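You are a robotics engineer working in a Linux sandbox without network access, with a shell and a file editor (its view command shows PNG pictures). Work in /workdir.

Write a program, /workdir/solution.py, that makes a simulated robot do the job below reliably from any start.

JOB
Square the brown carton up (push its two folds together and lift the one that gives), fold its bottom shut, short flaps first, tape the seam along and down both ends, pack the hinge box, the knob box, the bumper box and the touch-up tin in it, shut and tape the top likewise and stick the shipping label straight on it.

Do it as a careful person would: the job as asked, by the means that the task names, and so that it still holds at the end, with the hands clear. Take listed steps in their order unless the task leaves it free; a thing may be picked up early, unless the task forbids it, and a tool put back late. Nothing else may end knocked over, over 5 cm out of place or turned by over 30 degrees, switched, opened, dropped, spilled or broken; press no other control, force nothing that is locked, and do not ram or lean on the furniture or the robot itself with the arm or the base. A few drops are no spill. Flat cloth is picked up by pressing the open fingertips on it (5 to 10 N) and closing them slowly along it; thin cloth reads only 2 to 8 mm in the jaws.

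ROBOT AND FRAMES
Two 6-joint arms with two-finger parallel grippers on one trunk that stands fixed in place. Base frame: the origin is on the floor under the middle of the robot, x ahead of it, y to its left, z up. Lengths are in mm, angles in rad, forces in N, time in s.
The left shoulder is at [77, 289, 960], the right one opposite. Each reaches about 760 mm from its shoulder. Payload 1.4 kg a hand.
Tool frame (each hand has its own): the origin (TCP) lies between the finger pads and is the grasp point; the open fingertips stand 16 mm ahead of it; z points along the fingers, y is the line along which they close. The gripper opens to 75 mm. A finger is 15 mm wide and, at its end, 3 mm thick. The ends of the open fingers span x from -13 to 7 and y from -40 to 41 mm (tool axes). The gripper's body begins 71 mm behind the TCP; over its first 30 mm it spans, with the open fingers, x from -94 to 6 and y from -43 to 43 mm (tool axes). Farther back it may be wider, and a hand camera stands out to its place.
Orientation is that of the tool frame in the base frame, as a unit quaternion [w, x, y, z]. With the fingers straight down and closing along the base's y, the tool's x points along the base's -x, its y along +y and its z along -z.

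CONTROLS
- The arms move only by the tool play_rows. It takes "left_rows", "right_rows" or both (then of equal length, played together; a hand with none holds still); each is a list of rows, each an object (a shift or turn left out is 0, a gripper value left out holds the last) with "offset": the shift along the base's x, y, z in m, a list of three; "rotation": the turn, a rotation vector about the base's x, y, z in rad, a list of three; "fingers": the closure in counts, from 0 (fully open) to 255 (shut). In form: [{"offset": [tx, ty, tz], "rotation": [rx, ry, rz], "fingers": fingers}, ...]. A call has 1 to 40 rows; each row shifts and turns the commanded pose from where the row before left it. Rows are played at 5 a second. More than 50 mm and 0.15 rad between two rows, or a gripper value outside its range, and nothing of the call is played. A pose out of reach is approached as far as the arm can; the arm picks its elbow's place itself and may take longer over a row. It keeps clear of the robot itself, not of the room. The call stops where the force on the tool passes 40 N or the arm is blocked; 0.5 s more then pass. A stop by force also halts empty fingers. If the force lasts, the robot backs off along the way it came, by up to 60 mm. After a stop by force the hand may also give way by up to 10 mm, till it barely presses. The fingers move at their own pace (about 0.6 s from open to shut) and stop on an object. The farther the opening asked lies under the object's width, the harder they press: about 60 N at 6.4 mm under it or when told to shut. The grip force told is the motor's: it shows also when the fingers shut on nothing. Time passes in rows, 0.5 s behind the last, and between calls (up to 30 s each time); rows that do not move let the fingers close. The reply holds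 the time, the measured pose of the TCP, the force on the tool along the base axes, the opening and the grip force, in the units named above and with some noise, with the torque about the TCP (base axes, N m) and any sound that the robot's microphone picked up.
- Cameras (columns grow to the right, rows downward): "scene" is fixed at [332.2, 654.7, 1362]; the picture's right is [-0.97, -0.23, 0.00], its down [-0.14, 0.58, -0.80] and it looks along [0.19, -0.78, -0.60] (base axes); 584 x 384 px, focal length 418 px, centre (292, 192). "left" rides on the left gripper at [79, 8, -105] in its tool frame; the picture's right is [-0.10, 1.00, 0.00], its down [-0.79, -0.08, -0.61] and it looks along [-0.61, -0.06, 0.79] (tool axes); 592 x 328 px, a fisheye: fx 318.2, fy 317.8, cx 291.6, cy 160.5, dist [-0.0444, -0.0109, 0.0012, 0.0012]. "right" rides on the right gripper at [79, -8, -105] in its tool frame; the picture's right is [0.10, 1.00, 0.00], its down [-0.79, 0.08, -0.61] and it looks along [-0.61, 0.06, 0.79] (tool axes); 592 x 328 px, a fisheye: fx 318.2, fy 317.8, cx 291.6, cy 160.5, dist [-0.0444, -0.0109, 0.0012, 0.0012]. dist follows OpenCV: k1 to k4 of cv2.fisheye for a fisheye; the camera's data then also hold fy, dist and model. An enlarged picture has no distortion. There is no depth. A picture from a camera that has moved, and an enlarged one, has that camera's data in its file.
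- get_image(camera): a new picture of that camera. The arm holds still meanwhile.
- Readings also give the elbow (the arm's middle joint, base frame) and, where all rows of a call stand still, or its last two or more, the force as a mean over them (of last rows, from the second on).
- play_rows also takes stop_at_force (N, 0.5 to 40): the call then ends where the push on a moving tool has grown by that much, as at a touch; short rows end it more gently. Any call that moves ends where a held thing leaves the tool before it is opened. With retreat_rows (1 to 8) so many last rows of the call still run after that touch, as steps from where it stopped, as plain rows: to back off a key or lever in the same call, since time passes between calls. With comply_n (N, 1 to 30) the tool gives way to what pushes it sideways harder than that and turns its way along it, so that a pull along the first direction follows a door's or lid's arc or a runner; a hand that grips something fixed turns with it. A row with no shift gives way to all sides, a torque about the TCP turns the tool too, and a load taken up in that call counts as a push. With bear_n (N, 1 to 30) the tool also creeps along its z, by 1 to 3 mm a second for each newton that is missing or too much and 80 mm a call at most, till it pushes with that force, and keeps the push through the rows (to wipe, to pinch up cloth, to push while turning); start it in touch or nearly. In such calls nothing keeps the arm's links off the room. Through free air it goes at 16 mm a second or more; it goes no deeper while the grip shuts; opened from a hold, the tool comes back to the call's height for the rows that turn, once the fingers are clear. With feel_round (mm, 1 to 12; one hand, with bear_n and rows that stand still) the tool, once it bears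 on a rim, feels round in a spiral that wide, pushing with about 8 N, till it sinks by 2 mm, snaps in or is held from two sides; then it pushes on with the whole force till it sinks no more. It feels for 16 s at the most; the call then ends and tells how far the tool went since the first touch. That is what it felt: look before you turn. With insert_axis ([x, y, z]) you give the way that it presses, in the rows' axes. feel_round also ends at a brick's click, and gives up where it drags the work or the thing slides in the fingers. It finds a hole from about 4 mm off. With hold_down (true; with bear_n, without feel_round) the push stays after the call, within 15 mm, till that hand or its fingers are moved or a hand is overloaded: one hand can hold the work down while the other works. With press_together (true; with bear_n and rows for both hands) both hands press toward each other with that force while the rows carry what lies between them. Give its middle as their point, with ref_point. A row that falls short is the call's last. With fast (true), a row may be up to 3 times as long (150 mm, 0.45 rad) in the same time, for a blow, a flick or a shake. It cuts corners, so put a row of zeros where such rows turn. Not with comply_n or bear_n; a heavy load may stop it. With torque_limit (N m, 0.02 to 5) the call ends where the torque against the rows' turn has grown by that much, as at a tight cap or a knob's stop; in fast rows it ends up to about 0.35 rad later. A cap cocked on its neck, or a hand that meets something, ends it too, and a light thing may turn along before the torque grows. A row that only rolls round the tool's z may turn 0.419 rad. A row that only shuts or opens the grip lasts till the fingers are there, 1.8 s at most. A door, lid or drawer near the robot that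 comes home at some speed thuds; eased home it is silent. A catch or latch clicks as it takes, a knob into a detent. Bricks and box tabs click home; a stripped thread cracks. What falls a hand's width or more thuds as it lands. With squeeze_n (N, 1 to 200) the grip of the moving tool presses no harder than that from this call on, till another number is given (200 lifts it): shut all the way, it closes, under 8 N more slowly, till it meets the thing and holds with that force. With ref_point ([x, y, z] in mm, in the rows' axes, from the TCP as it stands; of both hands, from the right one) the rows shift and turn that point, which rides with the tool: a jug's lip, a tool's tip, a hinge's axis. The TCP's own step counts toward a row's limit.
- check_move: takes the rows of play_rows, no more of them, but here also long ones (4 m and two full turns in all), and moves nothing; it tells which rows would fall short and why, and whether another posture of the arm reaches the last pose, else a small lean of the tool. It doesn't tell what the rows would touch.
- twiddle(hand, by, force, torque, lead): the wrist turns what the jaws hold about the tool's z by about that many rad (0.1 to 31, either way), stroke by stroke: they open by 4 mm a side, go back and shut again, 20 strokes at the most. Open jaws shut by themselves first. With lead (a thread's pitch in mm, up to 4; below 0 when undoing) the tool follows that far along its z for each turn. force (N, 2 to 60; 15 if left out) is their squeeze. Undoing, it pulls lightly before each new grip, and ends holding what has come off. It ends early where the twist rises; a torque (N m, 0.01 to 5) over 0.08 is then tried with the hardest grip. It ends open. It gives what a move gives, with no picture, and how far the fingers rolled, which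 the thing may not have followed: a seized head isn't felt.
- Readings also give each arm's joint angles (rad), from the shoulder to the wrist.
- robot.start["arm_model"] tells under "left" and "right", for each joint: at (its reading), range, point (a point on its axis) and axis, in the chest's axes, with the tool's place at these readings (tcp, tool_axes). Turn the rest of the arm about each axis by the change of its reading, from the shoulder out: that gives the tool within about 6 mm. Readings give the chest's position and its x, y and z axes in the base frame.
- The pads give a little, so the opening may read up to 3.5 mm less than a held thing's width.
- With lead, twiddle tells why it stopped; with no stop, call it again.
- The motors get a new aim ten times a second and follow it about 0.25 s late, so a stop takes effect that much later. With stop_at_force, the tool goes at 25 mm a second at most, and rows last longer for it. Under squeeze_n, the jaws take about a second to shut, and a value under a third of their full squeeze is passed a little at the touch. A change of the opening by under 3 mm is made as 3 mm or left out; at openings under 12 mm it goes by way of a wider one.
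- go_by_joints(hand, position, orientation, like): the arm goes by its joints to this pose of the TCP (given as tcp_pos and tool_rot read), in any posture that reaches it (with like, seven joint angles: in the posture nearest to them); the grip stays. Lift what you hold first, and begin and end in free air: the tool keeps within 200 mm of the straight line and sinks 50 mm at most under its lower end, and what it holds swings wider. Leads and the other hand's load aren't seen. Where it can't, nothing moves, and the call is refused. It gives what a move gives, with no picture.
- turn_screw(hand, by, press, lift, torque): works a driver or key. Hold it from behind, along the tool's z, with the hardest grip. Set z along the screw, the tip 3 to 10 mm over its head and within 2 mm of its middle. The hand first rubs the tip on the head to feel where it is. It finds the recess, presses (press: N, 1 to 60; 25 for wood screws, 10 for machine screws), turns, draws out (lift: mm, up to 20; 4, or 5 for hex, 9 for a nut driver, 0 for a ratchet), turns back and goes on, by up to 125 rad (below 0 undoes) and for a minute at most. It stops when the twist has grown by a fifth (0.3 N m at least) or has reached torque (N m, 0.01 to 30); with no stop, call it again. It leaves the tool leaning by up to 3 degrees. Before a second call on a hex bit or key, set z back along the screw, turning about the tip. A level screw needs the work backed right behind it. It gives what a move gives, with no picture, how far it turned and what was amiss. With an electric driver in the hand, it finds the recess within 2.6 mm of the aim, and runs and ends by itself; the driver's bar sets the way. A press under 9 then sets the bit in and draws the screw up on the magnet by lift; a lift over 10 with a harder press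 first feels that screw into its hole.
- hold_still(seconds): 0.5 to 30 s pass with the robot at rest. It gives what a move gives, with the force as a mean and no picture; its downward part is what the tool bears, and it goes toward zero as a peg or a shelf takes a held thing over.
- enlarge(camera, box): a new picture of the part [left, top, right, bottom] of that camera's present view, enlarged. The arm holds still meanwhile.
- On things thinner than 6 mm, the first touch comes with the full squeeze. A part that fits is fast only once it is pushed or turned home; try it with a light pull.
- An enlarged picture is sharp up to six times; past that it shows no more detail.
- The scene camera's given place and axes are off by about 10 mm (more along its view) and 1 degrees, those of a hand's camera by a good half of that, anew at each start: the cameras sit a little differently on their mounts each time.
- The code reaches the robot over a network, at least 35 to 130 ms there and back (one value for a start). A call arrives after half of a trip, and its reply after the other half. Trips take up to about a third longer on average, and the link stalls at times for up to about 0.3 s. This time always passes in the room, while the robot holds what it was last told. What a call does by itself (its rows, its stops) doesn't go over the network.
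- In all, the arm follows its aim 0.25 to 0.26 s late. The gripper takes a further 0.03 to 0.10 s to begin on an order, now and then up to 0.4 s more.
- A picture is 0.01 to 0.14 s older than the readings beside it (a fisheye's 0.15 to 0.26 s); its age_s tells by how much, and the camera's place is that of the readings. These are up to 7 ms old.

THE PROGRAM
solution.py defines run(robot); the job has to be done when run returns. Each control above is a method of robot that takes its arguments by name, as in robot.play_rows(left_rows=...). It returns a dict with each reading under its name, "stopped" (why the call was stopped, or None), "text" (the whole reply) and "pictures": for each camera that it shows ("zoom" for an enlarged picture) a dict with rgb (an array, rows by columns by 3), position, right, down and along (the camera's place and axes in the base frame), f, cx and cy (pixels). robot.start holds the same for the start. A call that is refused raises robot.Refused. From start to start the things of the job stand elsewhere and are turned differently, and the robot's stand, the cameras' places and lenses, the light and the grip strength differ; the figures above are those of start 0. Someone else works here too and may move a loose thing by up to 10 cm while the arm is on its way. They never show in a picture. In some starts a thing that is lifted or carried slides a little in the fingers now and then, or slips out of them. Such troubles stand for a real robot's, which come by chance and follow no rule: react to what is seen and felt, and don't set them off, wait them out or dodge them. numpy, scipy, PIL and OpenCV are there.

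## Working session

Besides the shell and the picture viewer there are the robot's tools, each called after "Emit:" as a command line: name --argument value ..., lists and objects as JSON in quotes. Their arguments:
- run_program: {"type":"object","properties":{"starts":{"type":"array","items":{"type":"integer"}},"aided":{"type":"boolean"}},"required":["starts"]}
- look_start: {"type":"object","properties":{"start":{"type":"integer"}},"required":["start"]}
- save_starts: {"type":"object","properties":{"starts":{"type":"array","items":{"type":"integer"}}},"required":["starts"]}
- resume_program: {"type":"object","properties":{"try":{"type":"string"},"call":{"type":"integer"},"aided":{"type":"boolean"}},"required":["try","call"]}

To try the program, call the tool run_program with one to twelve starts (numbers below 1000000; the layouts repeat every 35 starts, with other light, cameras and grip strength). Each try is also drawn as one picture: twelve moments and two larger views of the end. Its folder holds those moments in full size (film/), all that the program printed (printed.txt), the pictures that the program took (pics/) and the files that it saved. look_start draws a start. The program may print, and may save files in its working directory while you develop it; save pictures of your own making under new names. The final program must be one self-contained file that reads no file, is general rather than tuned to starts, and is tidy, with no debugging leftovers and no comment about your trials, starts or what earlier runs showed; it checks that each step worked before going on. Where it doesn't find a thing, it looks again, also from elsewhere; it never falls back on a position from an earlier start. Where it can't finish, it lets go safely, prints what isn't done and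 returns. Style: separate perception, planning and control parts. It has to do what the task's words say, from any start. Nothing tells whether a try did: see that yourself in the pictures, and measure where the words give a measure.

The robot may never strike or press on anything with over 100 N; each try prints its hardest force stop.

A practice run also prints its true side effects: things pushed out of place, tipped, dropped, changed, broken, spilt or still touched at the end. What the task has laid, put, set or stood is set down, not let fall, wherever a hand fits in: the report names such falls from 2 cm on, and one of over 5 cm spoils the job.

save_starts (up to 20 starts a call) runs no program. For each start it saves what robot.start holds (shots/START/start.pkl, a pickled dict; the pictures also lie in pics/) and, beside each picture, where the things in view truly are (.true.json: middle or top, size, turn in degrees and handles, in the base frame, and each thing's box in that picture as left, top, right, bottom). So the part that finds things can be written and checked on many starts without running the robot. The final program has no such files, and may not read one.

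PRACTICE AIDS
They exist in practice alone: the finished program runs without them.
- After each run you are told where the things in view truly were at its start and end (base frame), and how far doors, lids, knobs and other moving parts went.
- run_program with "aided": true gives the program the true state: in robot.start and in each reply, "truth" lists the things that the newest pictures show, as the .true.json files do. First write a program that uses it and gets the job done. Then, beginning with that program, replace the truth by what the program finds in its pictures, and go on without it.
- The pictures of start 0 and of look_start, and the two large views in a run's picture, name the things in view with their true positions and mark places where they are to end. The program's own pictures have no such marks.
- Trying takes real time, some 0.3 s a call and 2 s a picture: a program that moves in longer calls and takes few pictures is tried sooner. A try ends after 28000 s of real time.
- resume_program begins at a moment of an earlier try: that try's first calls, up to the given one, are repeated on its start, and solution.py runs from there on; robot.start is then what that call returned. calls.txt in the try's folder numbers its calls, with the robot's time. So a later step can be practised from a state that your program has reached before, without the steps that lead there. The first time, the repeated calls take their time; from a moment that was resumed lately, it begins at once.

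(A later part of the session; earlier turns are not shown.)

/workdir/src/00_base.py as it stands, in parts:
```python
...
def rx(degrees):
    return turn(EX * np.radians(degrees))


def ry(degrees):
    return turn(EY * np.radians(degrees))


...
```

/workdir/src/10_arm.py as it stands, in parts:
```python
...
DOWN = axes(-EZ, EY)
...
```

Emit:
resume_program --try "050_start8" --call 281 --aided true

```text
start 8: the program ran to its end; ended at 573 s after 24 calls; force stops 0; side effects: none; picture: runs/051_start8/film.png
truly, at the start (base frame, mm): brown carton middle [425.0, 155.0, 742.0], turned -90.0 degrees; hinge box middle [325.0, -199.0, 762.0], turned -158.0 degrees; brown carton inside top [380.0, 155.0, 828.0], turned -90.0 degrees; knob box middle [343.0, -383.0, 765.0], turned -12.0 degrees; bumper box middle [368.0, -297.0, 754.0], turned 104.0 degrees; touch-up tin middle [454.0, -314.0, 758.0], turned -143.0 degrees; shipping label middle [615.0, -260.0, 815.0], turned -90.0 degrees; brown carton front bottom flap middle [331.0, 155.0, 742.0], turned to 0.0 degrees (shut 90.0, open 0.0); brown carton left bottom flap middle [335.0, 190.0, 749.0], turned to 0.0 degrees (shut 90.0, open 0.0); brown carton back bottom flap middle [331.0, -15.0, 752.0], turned to 0.0 degrees (shut 90.0, open 0.0); brown carton left wall middle [425.0, 190.0, 749.0], turned to 2.0 degrees (shut 90.0, open 0.0); brown carton back wall middle [425.0, -15.0, 752.0], turned to 178.0 degrees (shut 90.0, open 0.0); brown carton front top flap middle [519.0, 155.0, 742.0], turned to 0.0 degrees (shut 90.0, open 0.0); brown carton left top flap middle [515.0, 190.0, 749.0], turned to 0.0 degrees (shut 90.0, open 0.0); brown carton back top flap middle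 [519.0, -15.0, 752.0], turned to 0.0 degrees (shut 90.0, open 0.0); red tape gun middle [444.0, 402.0, 769.0], turned 5.0 degrees
truly, at the end (base frame, mm): brown carton middle [370.0, 85.0, 876.0], turned -150.0 degrees; hinge box middle [325.0, -199.0, 762.0], turned -158.0 degrees; brown carton inside top [413.0, 10.0, 921.0], turned -150.0 degrees; knob box middle [343.0, -383.0, 765.0], turned -12.0 degrees; bumper box middle [368.0, -297.0, 754.0], turned 104.0 degrees; touch-up tin middle [454.0, -314.0, 758.0], turned -143.0 degrees; shipping label middle [442.0, -27.0, 929.0], turned -59.0 degrees; brown carton right bottom flap middle [347.0, -27.0, 920.0], turned to 94.7 degrees (shut 90.0, open 0.0); brown carton right wall middle [310.0, -49.0, 876.0], turned to 92.1 degrees (shut 90.0, open 0.0); brown carton back bottom flap middle [440.0, -25.0, 927.0], turned to 90.4 degrees (shut 90.0, open 0.0); brown carton front bottom flap middle [391.0, 48.0, 927.0], turned to 90.3 degrees (shut 90.0, open 0.0); brown carton back wall middle [462.0, -62.0, 876.0], turned to 87.9 degrees (shut 90.0, open 0.0); brown carton right top flap middle [310.0, -49.0, 787.0], turned to -0.0 degrees (shut 90.0, open 0.0); brown carton left bottom flap middle [485.0, 49.0, 920.0], turned to 94.5 degrees (shut 90.0, open 0.0); brown carton front top flap middle [370.0, 85.0, 783.0], turned to -0.5 degrees (shut 90.0, open 0.0); brown carton left wall middle [522.0, 72.0, 876.0], turned to 92.1 degrees (shut 90.0, open 0.0)
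truly, parts that move: brown carton front bottom flap turns from 90 (shut) to 0 (open) degrees: 0 at the start, 0 to 90.3 on the way, 90.3 at the end; brown carton left bottom flap turns from 90 (shut) to 0 (open) degrees: 0 at the start, 0 to 94.6 on the way, 94.5 at the end; brown carton back bottom flap turns from 90 (shut) to 0 (open) degrees: 0 at the start, 0 to 90.4 on the way, 90.4 at the end; brown carton left wall turns from 90 (shut) to 0 (open) degrees: 2 at the start, 2 to 92.1 on the way, 92.1 at the end; brown carton back wall turns from 90 (shut) to 0 (open) degrees: 178 at the start, 87.9 to 178 on the way, 87.9 at the end; brown carton front top flap turns from 90 (shut) to 0 (open) degrees: 0 at the start, -0.8 to 0 on the way, -0.5 at the end; brown carton left top flap turns from 90 (shut) to 0 (open) degrees: 0 at the start, 0 to 0 on the way, -0 at the end; brown carton back top flap turns from 90 (shut) to 0 (open) degrees: 0 at the start, 0 to 1.4 on the way, 1.4 at the end
```

```bash
cd /workdir && W=130 ./last ' r aim|  L |STOP|TEXT|==|ERR|Fail' 3 0.7
```

```text
runs/051_start8/
#283 t540.3 r aim [ 419.2  -25.5 1038.7] err [-0.4  3.3 -3.4] [0.4 0.4 0.3] P [-2.9 -3.1  1.3] w 0.3
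#285 t542.3 r aim [ 419.2  -25.5 1038.7] err [-0.3  0.6 -3.4] [-0.5  0.2 -0.1] P [-0.9 -0.7  0.2] w 0.3
#286 t543.3 r aim [ 419.2  -25.5 1038.7] err [-0.2  0.3 -1.2] [-0.2  0.2 -0.3] P [-1.1 -1.   0.3] w 0.3
  L  (array([ 19.7, -45. ,  82.3]), np.float64(0.1711544312236981), 37)
#288 t545.6 r aim [419.2 -25.5 990.7] err [ 0.2 -0.9 -5.8] [-0.6  1.  -0.6] P [-3.  -2.5  1.9] w 0.3
  L  (array([ 19.7, -45. ,  29.3]), np.float64(0.1711544312236981), 34)
#290 t548.3 r aim [398.9 -38.2 944.7] err [ 1.  -1.9 -2.7] [-0.2  0.5 -0.5] P [-1.8 -1.4  1. ] w 0.3
  L  (array([  2.6, -46.4,   7.3]), np.float64(0.1711544312236981), 0)
#292 t549.5 r aim [397.2 -39.3 937.7] err [ 2.9 -1.   3.9] [ 0.5 -0.7 -0.5] P [-0.9 -0.6 -0.3] w 0.3
  L  (array([  2.6, -46.4,   7.3]), np.float64(0.1711544312236981), 0)
== laid at call 293 t549.5
  L  (array([  2.6, -46.4,   7.3]), np.float64(0.1711544312236981), 0)
#297 t558.0 r aim [397.2 -39.3 937.7] err [ 3.2 -1.5  3.1] [ 0.6 -0.7 -0.6] P [-1.5 -1.   0. ] w 10.1
#298 t560.0 r aim [369.2 -56.7 944.7] err [ 1.8 -1.7 -1.3] [ 0.   0.2 -0.6] P [-1.7 -1.2  0.6] w 10.4
  L  (array([  2. , -47.3,   0.3]), np.float64(0.1711544312236981), 0)
#300 t561.2 r aim [335.2 -77.9 988.7] err [-1.2 -0.8 -0.5] [ 0.4 -0.3 -0.2] P [ 0.5  0.3 -0.7] w 10.4
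  L  (array([  2. , -47.3,   0.3]), np.float64(0.1711544312236981), 0)
  L  (array([  1. , -49. ,   0.3]), np.float64(0.1711544312236981), 0)
```

View /workdir/v/a.png

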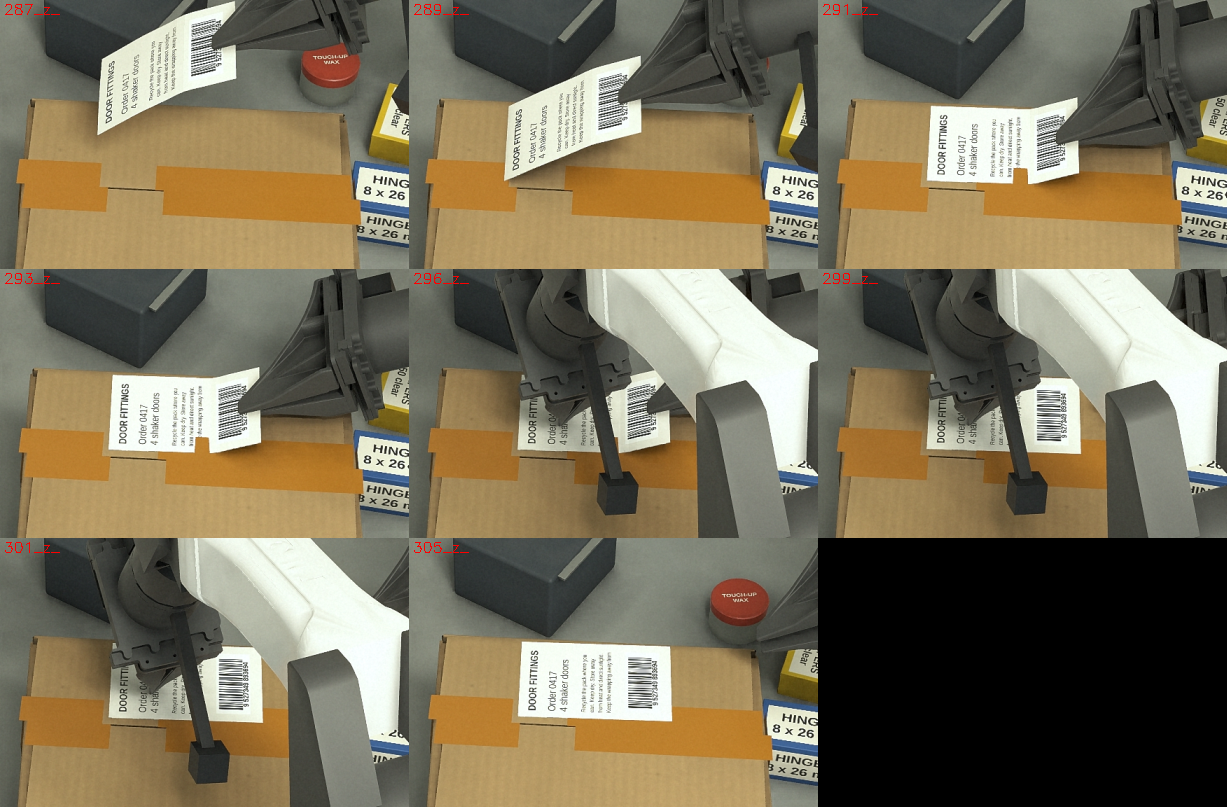

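```bash
cd /workdir
cat src/30_see.py src/35_find.py; cat exp/e16.py
```

```text
# ----------------------------------------------------------------------------
# Perception: pictures, colours and outlines
# ----------------------------------------------------------------------------

# A tint is log(red / green) and log(green / blue), taken against the table's grey.
# A colour is a sector of tints: its hue, the spread of hue (degrees), and its least and greatest depth.
COLOURS = {"card": (56, 17, 0.19, 0.62), "tape": (58, 14, 0.58, 9), "red": (10, 20, 0.45, 9),
           "blue": (-130, 28, 0.25, 9), "green": (136, 28, 0.25, 9), "yellow": (81, 8, 0.5, 9)}


class View:
    """One picture, with the camera's lens and its place as read."""

    def __init__(self, picture, camera):
        self.camera, self.rgb = camera, picture["rgb"]
        self.read_pose = Pose(picture["position"], Rotation.from_matrix(
            np.column_stack([picture["right"], picture["down"], picture["along"]])).as_matrix())
        self.pose = self.read_pose
        self.focal = vec(picture["f"], picture.get("fy", picture["f"]))
        self.centre = vec(picture["cx"], picture["cy"])
        self.angles = np.linspace(0, 1.3, 400)
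        if "dist" in picture:
            self.radii = self.angles * np.polyval([*picture["dist"][::-1], 1], self.angles ** 2)
        else:
            self.radii = np.tan(self.angles)
        self.colour = cv2.GaussianBlur(self.rgb.astype(np.float32), (0, 0), 0.7) + 4
        self.tint = -np.diff(np.log(self.colour), axis=2)
        sample = self.tint[::3, ::3][(self.colour[::3, ::3].min(2) > 60) & (self.colour[::3, ::3].max(2) < 250)]
        grey = sample[np.linalg.norm(sample - (0.02, 0.08), axis=1) < 0.19]
        self.tint -= np.median(grey, axis=0) if len(grey) > 50 else (0.02, 0.1)
        self.depth, self.hue = cv2.cartToPolar(self.tint[..., 0], self.tint[..., 1], angleInDegrees=True)
        self.hidden = np.zeros(self.depth.shape, np.uint8)
        self.posture = None

    def project(self, points):
        local = self.pose.inverse()(np.atleast_2d(points))
        off = np.hypot(local[:, 0], local[:, 1]) + 1e-9
        radius = np.interp(np.arctan2(off, local[:, 2]), self.angles, self.radii)
        return self.centre + self.focal * local[:, :2] * (radius / off)[:, None]

    def rays(self, pixels):
        """Unit directions of pixels, in the camera's axes."""
        plane = (np.atleast_2d(pixels) - self.centre) / self.focal
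        radius = np.hypot(*plane.T) + 1e-9
        angle = np.interp(radius, self.radii, self.angles)
        return np.column_stack([plane * (np.sin(angle) / radius)[:, None], np.cos(angle)])

    def hide(self, spheres):
        """Mark what lies behind spheres as not seen."""
        local = self.pose.inverse()(spheres[:, :3])
        for pixel, point, radius in zip(self.project(spheres[:, :3]), local, spheres[:, 3]):
            if point[2] > radius:
                size = self.focal[0] * radius / np.linalg.norm(point)
                cv2.circle(self.hidden, tuple(map(int, pixel)), int(size * 1.1), 1, -1)

    def hide_fingers(self, tool, width, margin):
        """Mark the hand's own fingers and body, and some pixels round them, as not seen."""
        body = list(itertools.product((-94, -20), np.linspace(-60, 60, 7), (-57, -100)))
        fingers = [[(x, side * (width / 2 + y), z) for z, xs, ys in ((16, (6.5, -9), (0, 3.5)), (-30, (6.5, -55), (0, 10)),
                                                                     (-66, (6.5, -94), (0, 29))) for x in xs for y in ys]
                   for side in (-1, 1)]
        for points in fingers + [body]:
            hull = cv2.convexHull(self.project(tool(points)).astype(np.int32))
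            cv2.fillConvexPoly(self.hidden, hull, 1)
            cv2.polylines(self.hidden, [hull], True, 1, 2 * margin)

    def patch(self, colour, solids, reach):
        """The blots of a colour that lie mostly within some mm of the solids."""
        mask = self.mask(colour).astype(np.uint8)
        mask = cv2.morphologyEx(mask, cv2.MORPH_OPEN, np.ones((3, 3))) if colour == "card" else mask
        count, labels = cv2.connectedComponents(mask)
        rows, columns = (index[::7] for index in np.nonzero(mask))
        near = ray_gaps(self.pose.p, self.rays(np.column_stack([columns, rows])) @ self.pose.R.T, solids) < reach
        return (np.bincount(labels[rows, columns], near - 0.5, count) > 0)[labels]

    def mask(self, colour):
        hue, spread, least, most = COLOURS[colour]
        return (np.abs(wrap(self.hue - hue)) < spread) & (self.depth > least) & (self.depth < most)

    def outline(self, mask, spacing=4):
        """Pixels on a mask's border where it stands against plain, light ground."""
        soft = cv2.GaussianBlur(mask.astype(np.float32), (0, 0), 1.5)
        contours, _ = cv2.findContours((soft > 0.5).astype(np.uint8), cv2.RETR_LIST, cv2.CHAIN_APPROX_NONE)
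        points = np.vstack([c[::spacing, 0] for c in contours if len(c) > 25] + [np.zeros((0, 2))])
        outward = np.column_stack([sampled(soft, points - step) - sampled(soft, points + step) for step in np.eye(2)])
        outward /= np.linalg.norm(outward, axis=1, keepdims=True) + 1e-9
        depths = np.array([sampled(self.depth, points + k * outward) for k in range(-2, 5)])
        share = np.clip((depths[:6] - depths[6]) / np.maximum(depths[0] - depths[6], 0.01), 0, 1)
        light = np.minimum(*[sampled(self.colour[..., 1], points + k * outward) for k in (3, 5)])
        plain = (depths[6] < 0.13) & (depths[0] > 0.27) & (light > 78) & (sampled(self.hidden, points) == 0)
        return (points + (share.sum(0) - 2.5)[:, None] * outward)[plain]


def sampled(image, pixels):
    """An image's values at pixels (column, row); not a number beyond its border."""
    return ndimage.map_coordinates(image, np.asarray(pixels).T[::-1], float, order=1, cval=np.nan)


def ray_gaps(origins, directions, solids):
    """By how much (mm) each ray passes outside the nearest solid; below 0 it goes through one."""
    gaps = np.full(len(directions), np.inf)
    moments = cross(directions, origins)
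    for solid in solids:
        edges, count = solid[1:], len(solid) - 1
        lever = np.abs(cross(solid[0], edges) @ directions.T - edges @ moments.T)
        bulk = np.abs(cross(edges[:, None], edges).reshape(-1, 3) @ directions.T).reshape(count, count, -1).sum(1)
        scale = np.sqrt(np.maximum((edges ** 2).sum(1)[:, None] - (edges @ directions.T) ** 2, 1e-9))
        gaps = np.minimum(gaps, ((lever - bulk) / scale).max(0))
    return gaps


def fit(residuals, guess, spread, scales=(12, 8, 5, 3, 2, 1.5, 1.5), start=None):
    """Robust least squares near a guess, ever stricter; gives the estimate and its uncertainty."""
    guess, spread = np.array(guess, float), np.array(spread, float)
    x = np.zeros(len(guess)) if start is None else (start - guess) / spread
    for scale in scales:
        errors = residuals(guess + x * spread)
        slopes = np.array([residuals(guess + (x + step) * spread) - errors for step in np.eye(len(x)) / 100]) * 100
        weighted = slopes / (1 + (errors / scale) ** 2) ** 2 / (scale + 1) ** 2
        information = weighted @ slopes.T + np.eye(len(x))
        x = x - np.linalg.solve(information, weighted @ errors + x)
    return guess + x * spread, spread * np.sqrt(np.diag(np.linalg.inv(information)))


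# ----------------------------------------------------------------------------
# Perception: finding the things
# ----------------------------------------------------------------------------

CELL = 4.0
GRID = np.dstack(np.meshgrid(np.arange(60, 860, CELL), np.arange(-600, 680, CELL), indexing="ij"))


def table_map(views, colour, height):
    """For each place at a height: the share of the views that show the colour there, less those that show ground."""
    points = np.column_stack([GRID.reshape(-1, 2), np.full(GRID.size // 2, height)])
    votes, seen = np.zeros(len(points)), np.full(len(points), 0.5)
    for view in views:
        ground = (view.depth < 0.13) & (view.colour[..., 1] > 78)
        image = (view.mask(colour).astype(np.float32) - ground) * (view.hidden == 0)
        vote = np.nan_to_num(sampled(image, view.project(points)))
        votes, seen = votes + vote, seen + np.abs(vote)
    return (votes / seen).reshape(GRID.shape[:2]).astype(np.float32)


def best_rectangle(votes, size, step=5):
    """Place, yaw and mean vote of the rectangle that covers most votes."""
    half = int(np.hypot(*size) / 2 / CELL) + 1
    offsets = np.dstack(np.mgrid[-half:half + 1, -half:half + 1]) * CELL
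    found = []
    for yaw in range(-180, 0, step):
        inside = (np.abs(offsets @ rz(yaw)[:2, :2]) < np.divide(size, 2)).all(2)
        score = cv2.filter2D(votes, -1, inside / inside.sum(), borderType=cv2.BORDER_CONSTANT)
        found.append((score.max(), yaw, *GRID.reshape(-1, 2)[score.argmax()]))
    score, yaw, x, y = max(found)
    return vec(x, y), yaw, score


def lying_solids(place, corner=FLAT):
    return [block(*panel) for panel in carton_panels(lying_carton(*place, corner), corner)]


def guess_flat_carton(views):
    """Rough x, y and yaw of the flat carton's lower long wall, or None."""
    middle, yaw, score = best_rectangle(table_map(views, "card", TABLE + 10), (LENGTH + WIDTH, WALL + 2 * FLAP))
    if score < 0.3:
        return None
    darkness = []
    for turned in (yaw, yaw + 180):
        sheet = Pose((*middle, TABLE + 12), rz(turned))
        lines = [sheet([(along, y, 0) for along in range(-62, -8)]) for y in (-115, -95, -75, 75, 95, 115)]
        dips = []
        for view, line in itertools.product(views, lines):
            pixels = view.project(line)
            if (sampled(view.depth, pixels) > 0.2).all():
                light = sampled(view.colour[..., 1], pixels)
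                dips.append((np.minimum(light[:-12], light[12:]) / light[6:-6]).max())
        darkness.append(np.mean(dips + [1]))
    yaw += 180 * int(np.argmax(darkness))
    return vec(*(middle - WIDTH / 2 * vec(cosd(yaw), sind(yaw))), yaw)


def finger_corners(views):
    """Pixels of the two open fingers' corners, from pictures of one hand with changing ground."""
    light = np.percentile([view.colour.max(2) for view in views], 80, axis=0)
    probe = copy.copy(views[0])
    probe.pose = camera_mount(probe.camera)
    corners = []
    for column, row in probe.project(FINGER_CORNERS).astype(int):
        window = light[row - 50:row + 60, column - 45:column + 45]
        dark = window < (np.percentile(window, 3) + np.median(window[:40])) / 2
        labels = cv2.connectedComponents(dark.astype(np.uint8))[1]
        rows, columns = np.nonzero(labels == np.bincount(labels[dark]).argmax())
        corners.append((columns[rows < rows.min() + 4].mean() + column - 45, np.sort(rows)[:5].mean() + row - 50.5))
    return np.array(corners)


def calibrate(views, place):
    """The arms' errors and the flat carton's place with which all hand pictures agree best, and the misfit."""
    solids = lying_solids(place)
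    rays = [view.rays(view.outline(view.patch("card", solids, 30), 7)) for view in views]
    tips = {}
    for hand in SIDE:
        own = [view for view in views if view.camera == hand]
        tips[hand] = own[0].rays(finger_corners(own))

    def residuals(x):
        builds = {hand: Build(hand, errors) for hand, errors in zip(SIDE, x[3:].reshape(2, -1))}
        cameras = [builds[view.camera].tool(*view.posture) @ builds[view.camera].mount for view in views]
        gaps = ray_gaps(np.repeat([camera.p for camera in cameras], list(map(len, rays)), axis=0),
                        np.vstack([ray @ camera.R.T for ray, camera in zip(rays, cameras)]), lying_solids(x[:3]))
        misses = [cross(tips[hand], builds[hand].mount.inverse()(FINGER_CORNERS)) for hand in SIDE]
        return np.r_[gaps, np.tile(np.ravel(misses) / 2, 80)]

    x, _ = fit(residuals, np.r_[place, Build.USUAL, Build.USUAL], np.r_[30, 30, 8, Build.SPREAD, Build.SPREAD],
               (40, 30, 20, 12, 8, 5, 3, 2, 2, 2))
    misfit = np.percentile(np.abs(residuals(x)[:sum(map(len, rays))]), 70)
    return x[:3], dict(zip(SIDE, x[3:].reshape(2, -1))), misfit


class Eyes:
    """Takes pictures and gives them their true places."""

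    def __init__(self, robot, hands):
        self.robot, self.hands = robot, hands
        self.scene_error = Pose()

    def look(self, camera):
        if camera != "scene":
            self.hands.wait(0.5)
        view = View(self.robot.get_image(camera=camera)["pictures"][camera], camera)
        if camera == "scene":
            view.pose = self.scene_error @ view.read_pose
        else:
            arm = self.hands[camera]
            view.posture = (arm.q, arm.torques)
            view.pose = arm.pose @ arm.build.mount
            view.hide_fingers(arm.pose, arm.width, 22 if arm.build.errors is Build.USUAL else 7)
        for hand in SIDE:
            if hand != camera:
                view.hide(self.hands[hand].spheres + (0, 0, 0, 12))
        return view


def main(robot,job,H):
    Z=lambda t='': zoomat([430,30,860],230,t)
    C=true_carton()
    for h in SIDE: H[h].contact=vec(4,0,16)
    job.obstacles['carton']=(C,(248,178,275)); job.obstacles['things']=(Pose((600,0,TABLE)),(900,1500,110))
    B0=Pose(C.p,rz(C.yaw+90)); up=25
    def clamp(B,f,out=0):
        return {h:Aim(B@Pose((0,s*(123.7+out),up),ry(25)@rz(s*27)@rx(-90*s)@DOWN)@Pose(-H[h].contact),B.R@vec(0,-s*f,0)) for h,s in SIDE.items()}
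    def path(Bs,f):
        c=[clamp(B,f) for B in Bs]; return {h:[x[h] for x in c] for h in SIDE}
    for h in SIDE: job.travel(h,clamp(B0,0,30)[h].pose,45)
    H.move(**clamp(B0,0,8),speed=60); H.settle('left','right',within=3)
    H.move(**clamp(B0,0),speed=40); H.move(**clamp(B0,6),speed=40); Z(); save('clamped')
    W=vec(430,10,0)
    H.move(**path([B0.shifted((0,0,45)),Pose(W+(0,0,912),ry(25)),Pose(W+(0,0,922),ry(50))],6),speed=110); true_carton(); Z()
    H.move(**path([Pose(W+(0,0,915),ry(75)),Pose(W+(0,0,895),ry(90))],6),speed=110,rest=2); true_carton(); Z()
    E=Pose(W+(0,0,876),ry(90))
    H.move(**path([E],6),speed=40); H.move(**path([E],0),speed=40); H.move(**clamp(E,0,35),speed=60); true_carton(); Z(); save('end')
```

```bash
cd /workdir && ls && wc -l src/*.py exp/*.py
```

```text
__pycache__
dry.py
exp
last
mk
mont.py
pics
runs
shots
solution.py
src
start0
tile.py
v
   105 src/00_base.py
   161 src/10_arm.py
    74 src/20_things.py
   124 src/30_see.py
   119 src/35_find.py
    92 src/40_plan.py
   195 src/50_control.py
    60 src/60_job.py
    19 src/65_flaps.py
    20 exp/c1.py
    39 exp/c2.py
    55 exp/c3.py
    31 exp/c4.py
    26 exp/c5.py
    36 exp/c6.py
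    14 exp/c7.py
   108 exp/dev.py
    19 exp/e1.py
    27 exp/e10.py
    20 exp/e11.py
     6 exp/e12.py
    33 exp/e13.py
    25 exp/e14.py
    16 exp/e15.py
    18 exp/e16.py
    25 exp/e17.py
    34 exp/e18.py
    31 exp/e19.py
    27 exp/e2.py
    45 exp/e20.py
    39 exp/e21.py
    26 exp/e22.py
    28 exp/e23.py
    25 exp/e24.py
    31 exp/e25.py
    43 exp/e26.py
    24 exp/e27.py
    27 exp/e28.py
    32 exp/e29.py
    12 exp/e3.py
    17 exp/e30.py
    35 exp/e31.py
    35 exp/e32.py
    27 exp/e33.py
    29 exp/e34.py
    12 exp/e3b.py
    19 exp/e3c.py
    24 exp/e4.py
    21 exp/e5.py
    15 exp/e5b.py
    24 exp/e6.py
    18 exp/e7.py
    24 exp/e8.py
    12 exp/e9.py
    48 exp/kin.py
    36 exp/lib0.py
    18 exp/m.py
    21 exp/s1.py
    11 exp/s2.py
    36 exp/s3.py
    19 exp/s4.py
    16 exp/s5.py
    23 exp/s6.py
    14 exp/s7.py
    25 exp/s8.py
    21 exp/s9.py
     5 exp/t.py
    33 exp/t2.py
    15 exp/tp.py
  2544 total
```

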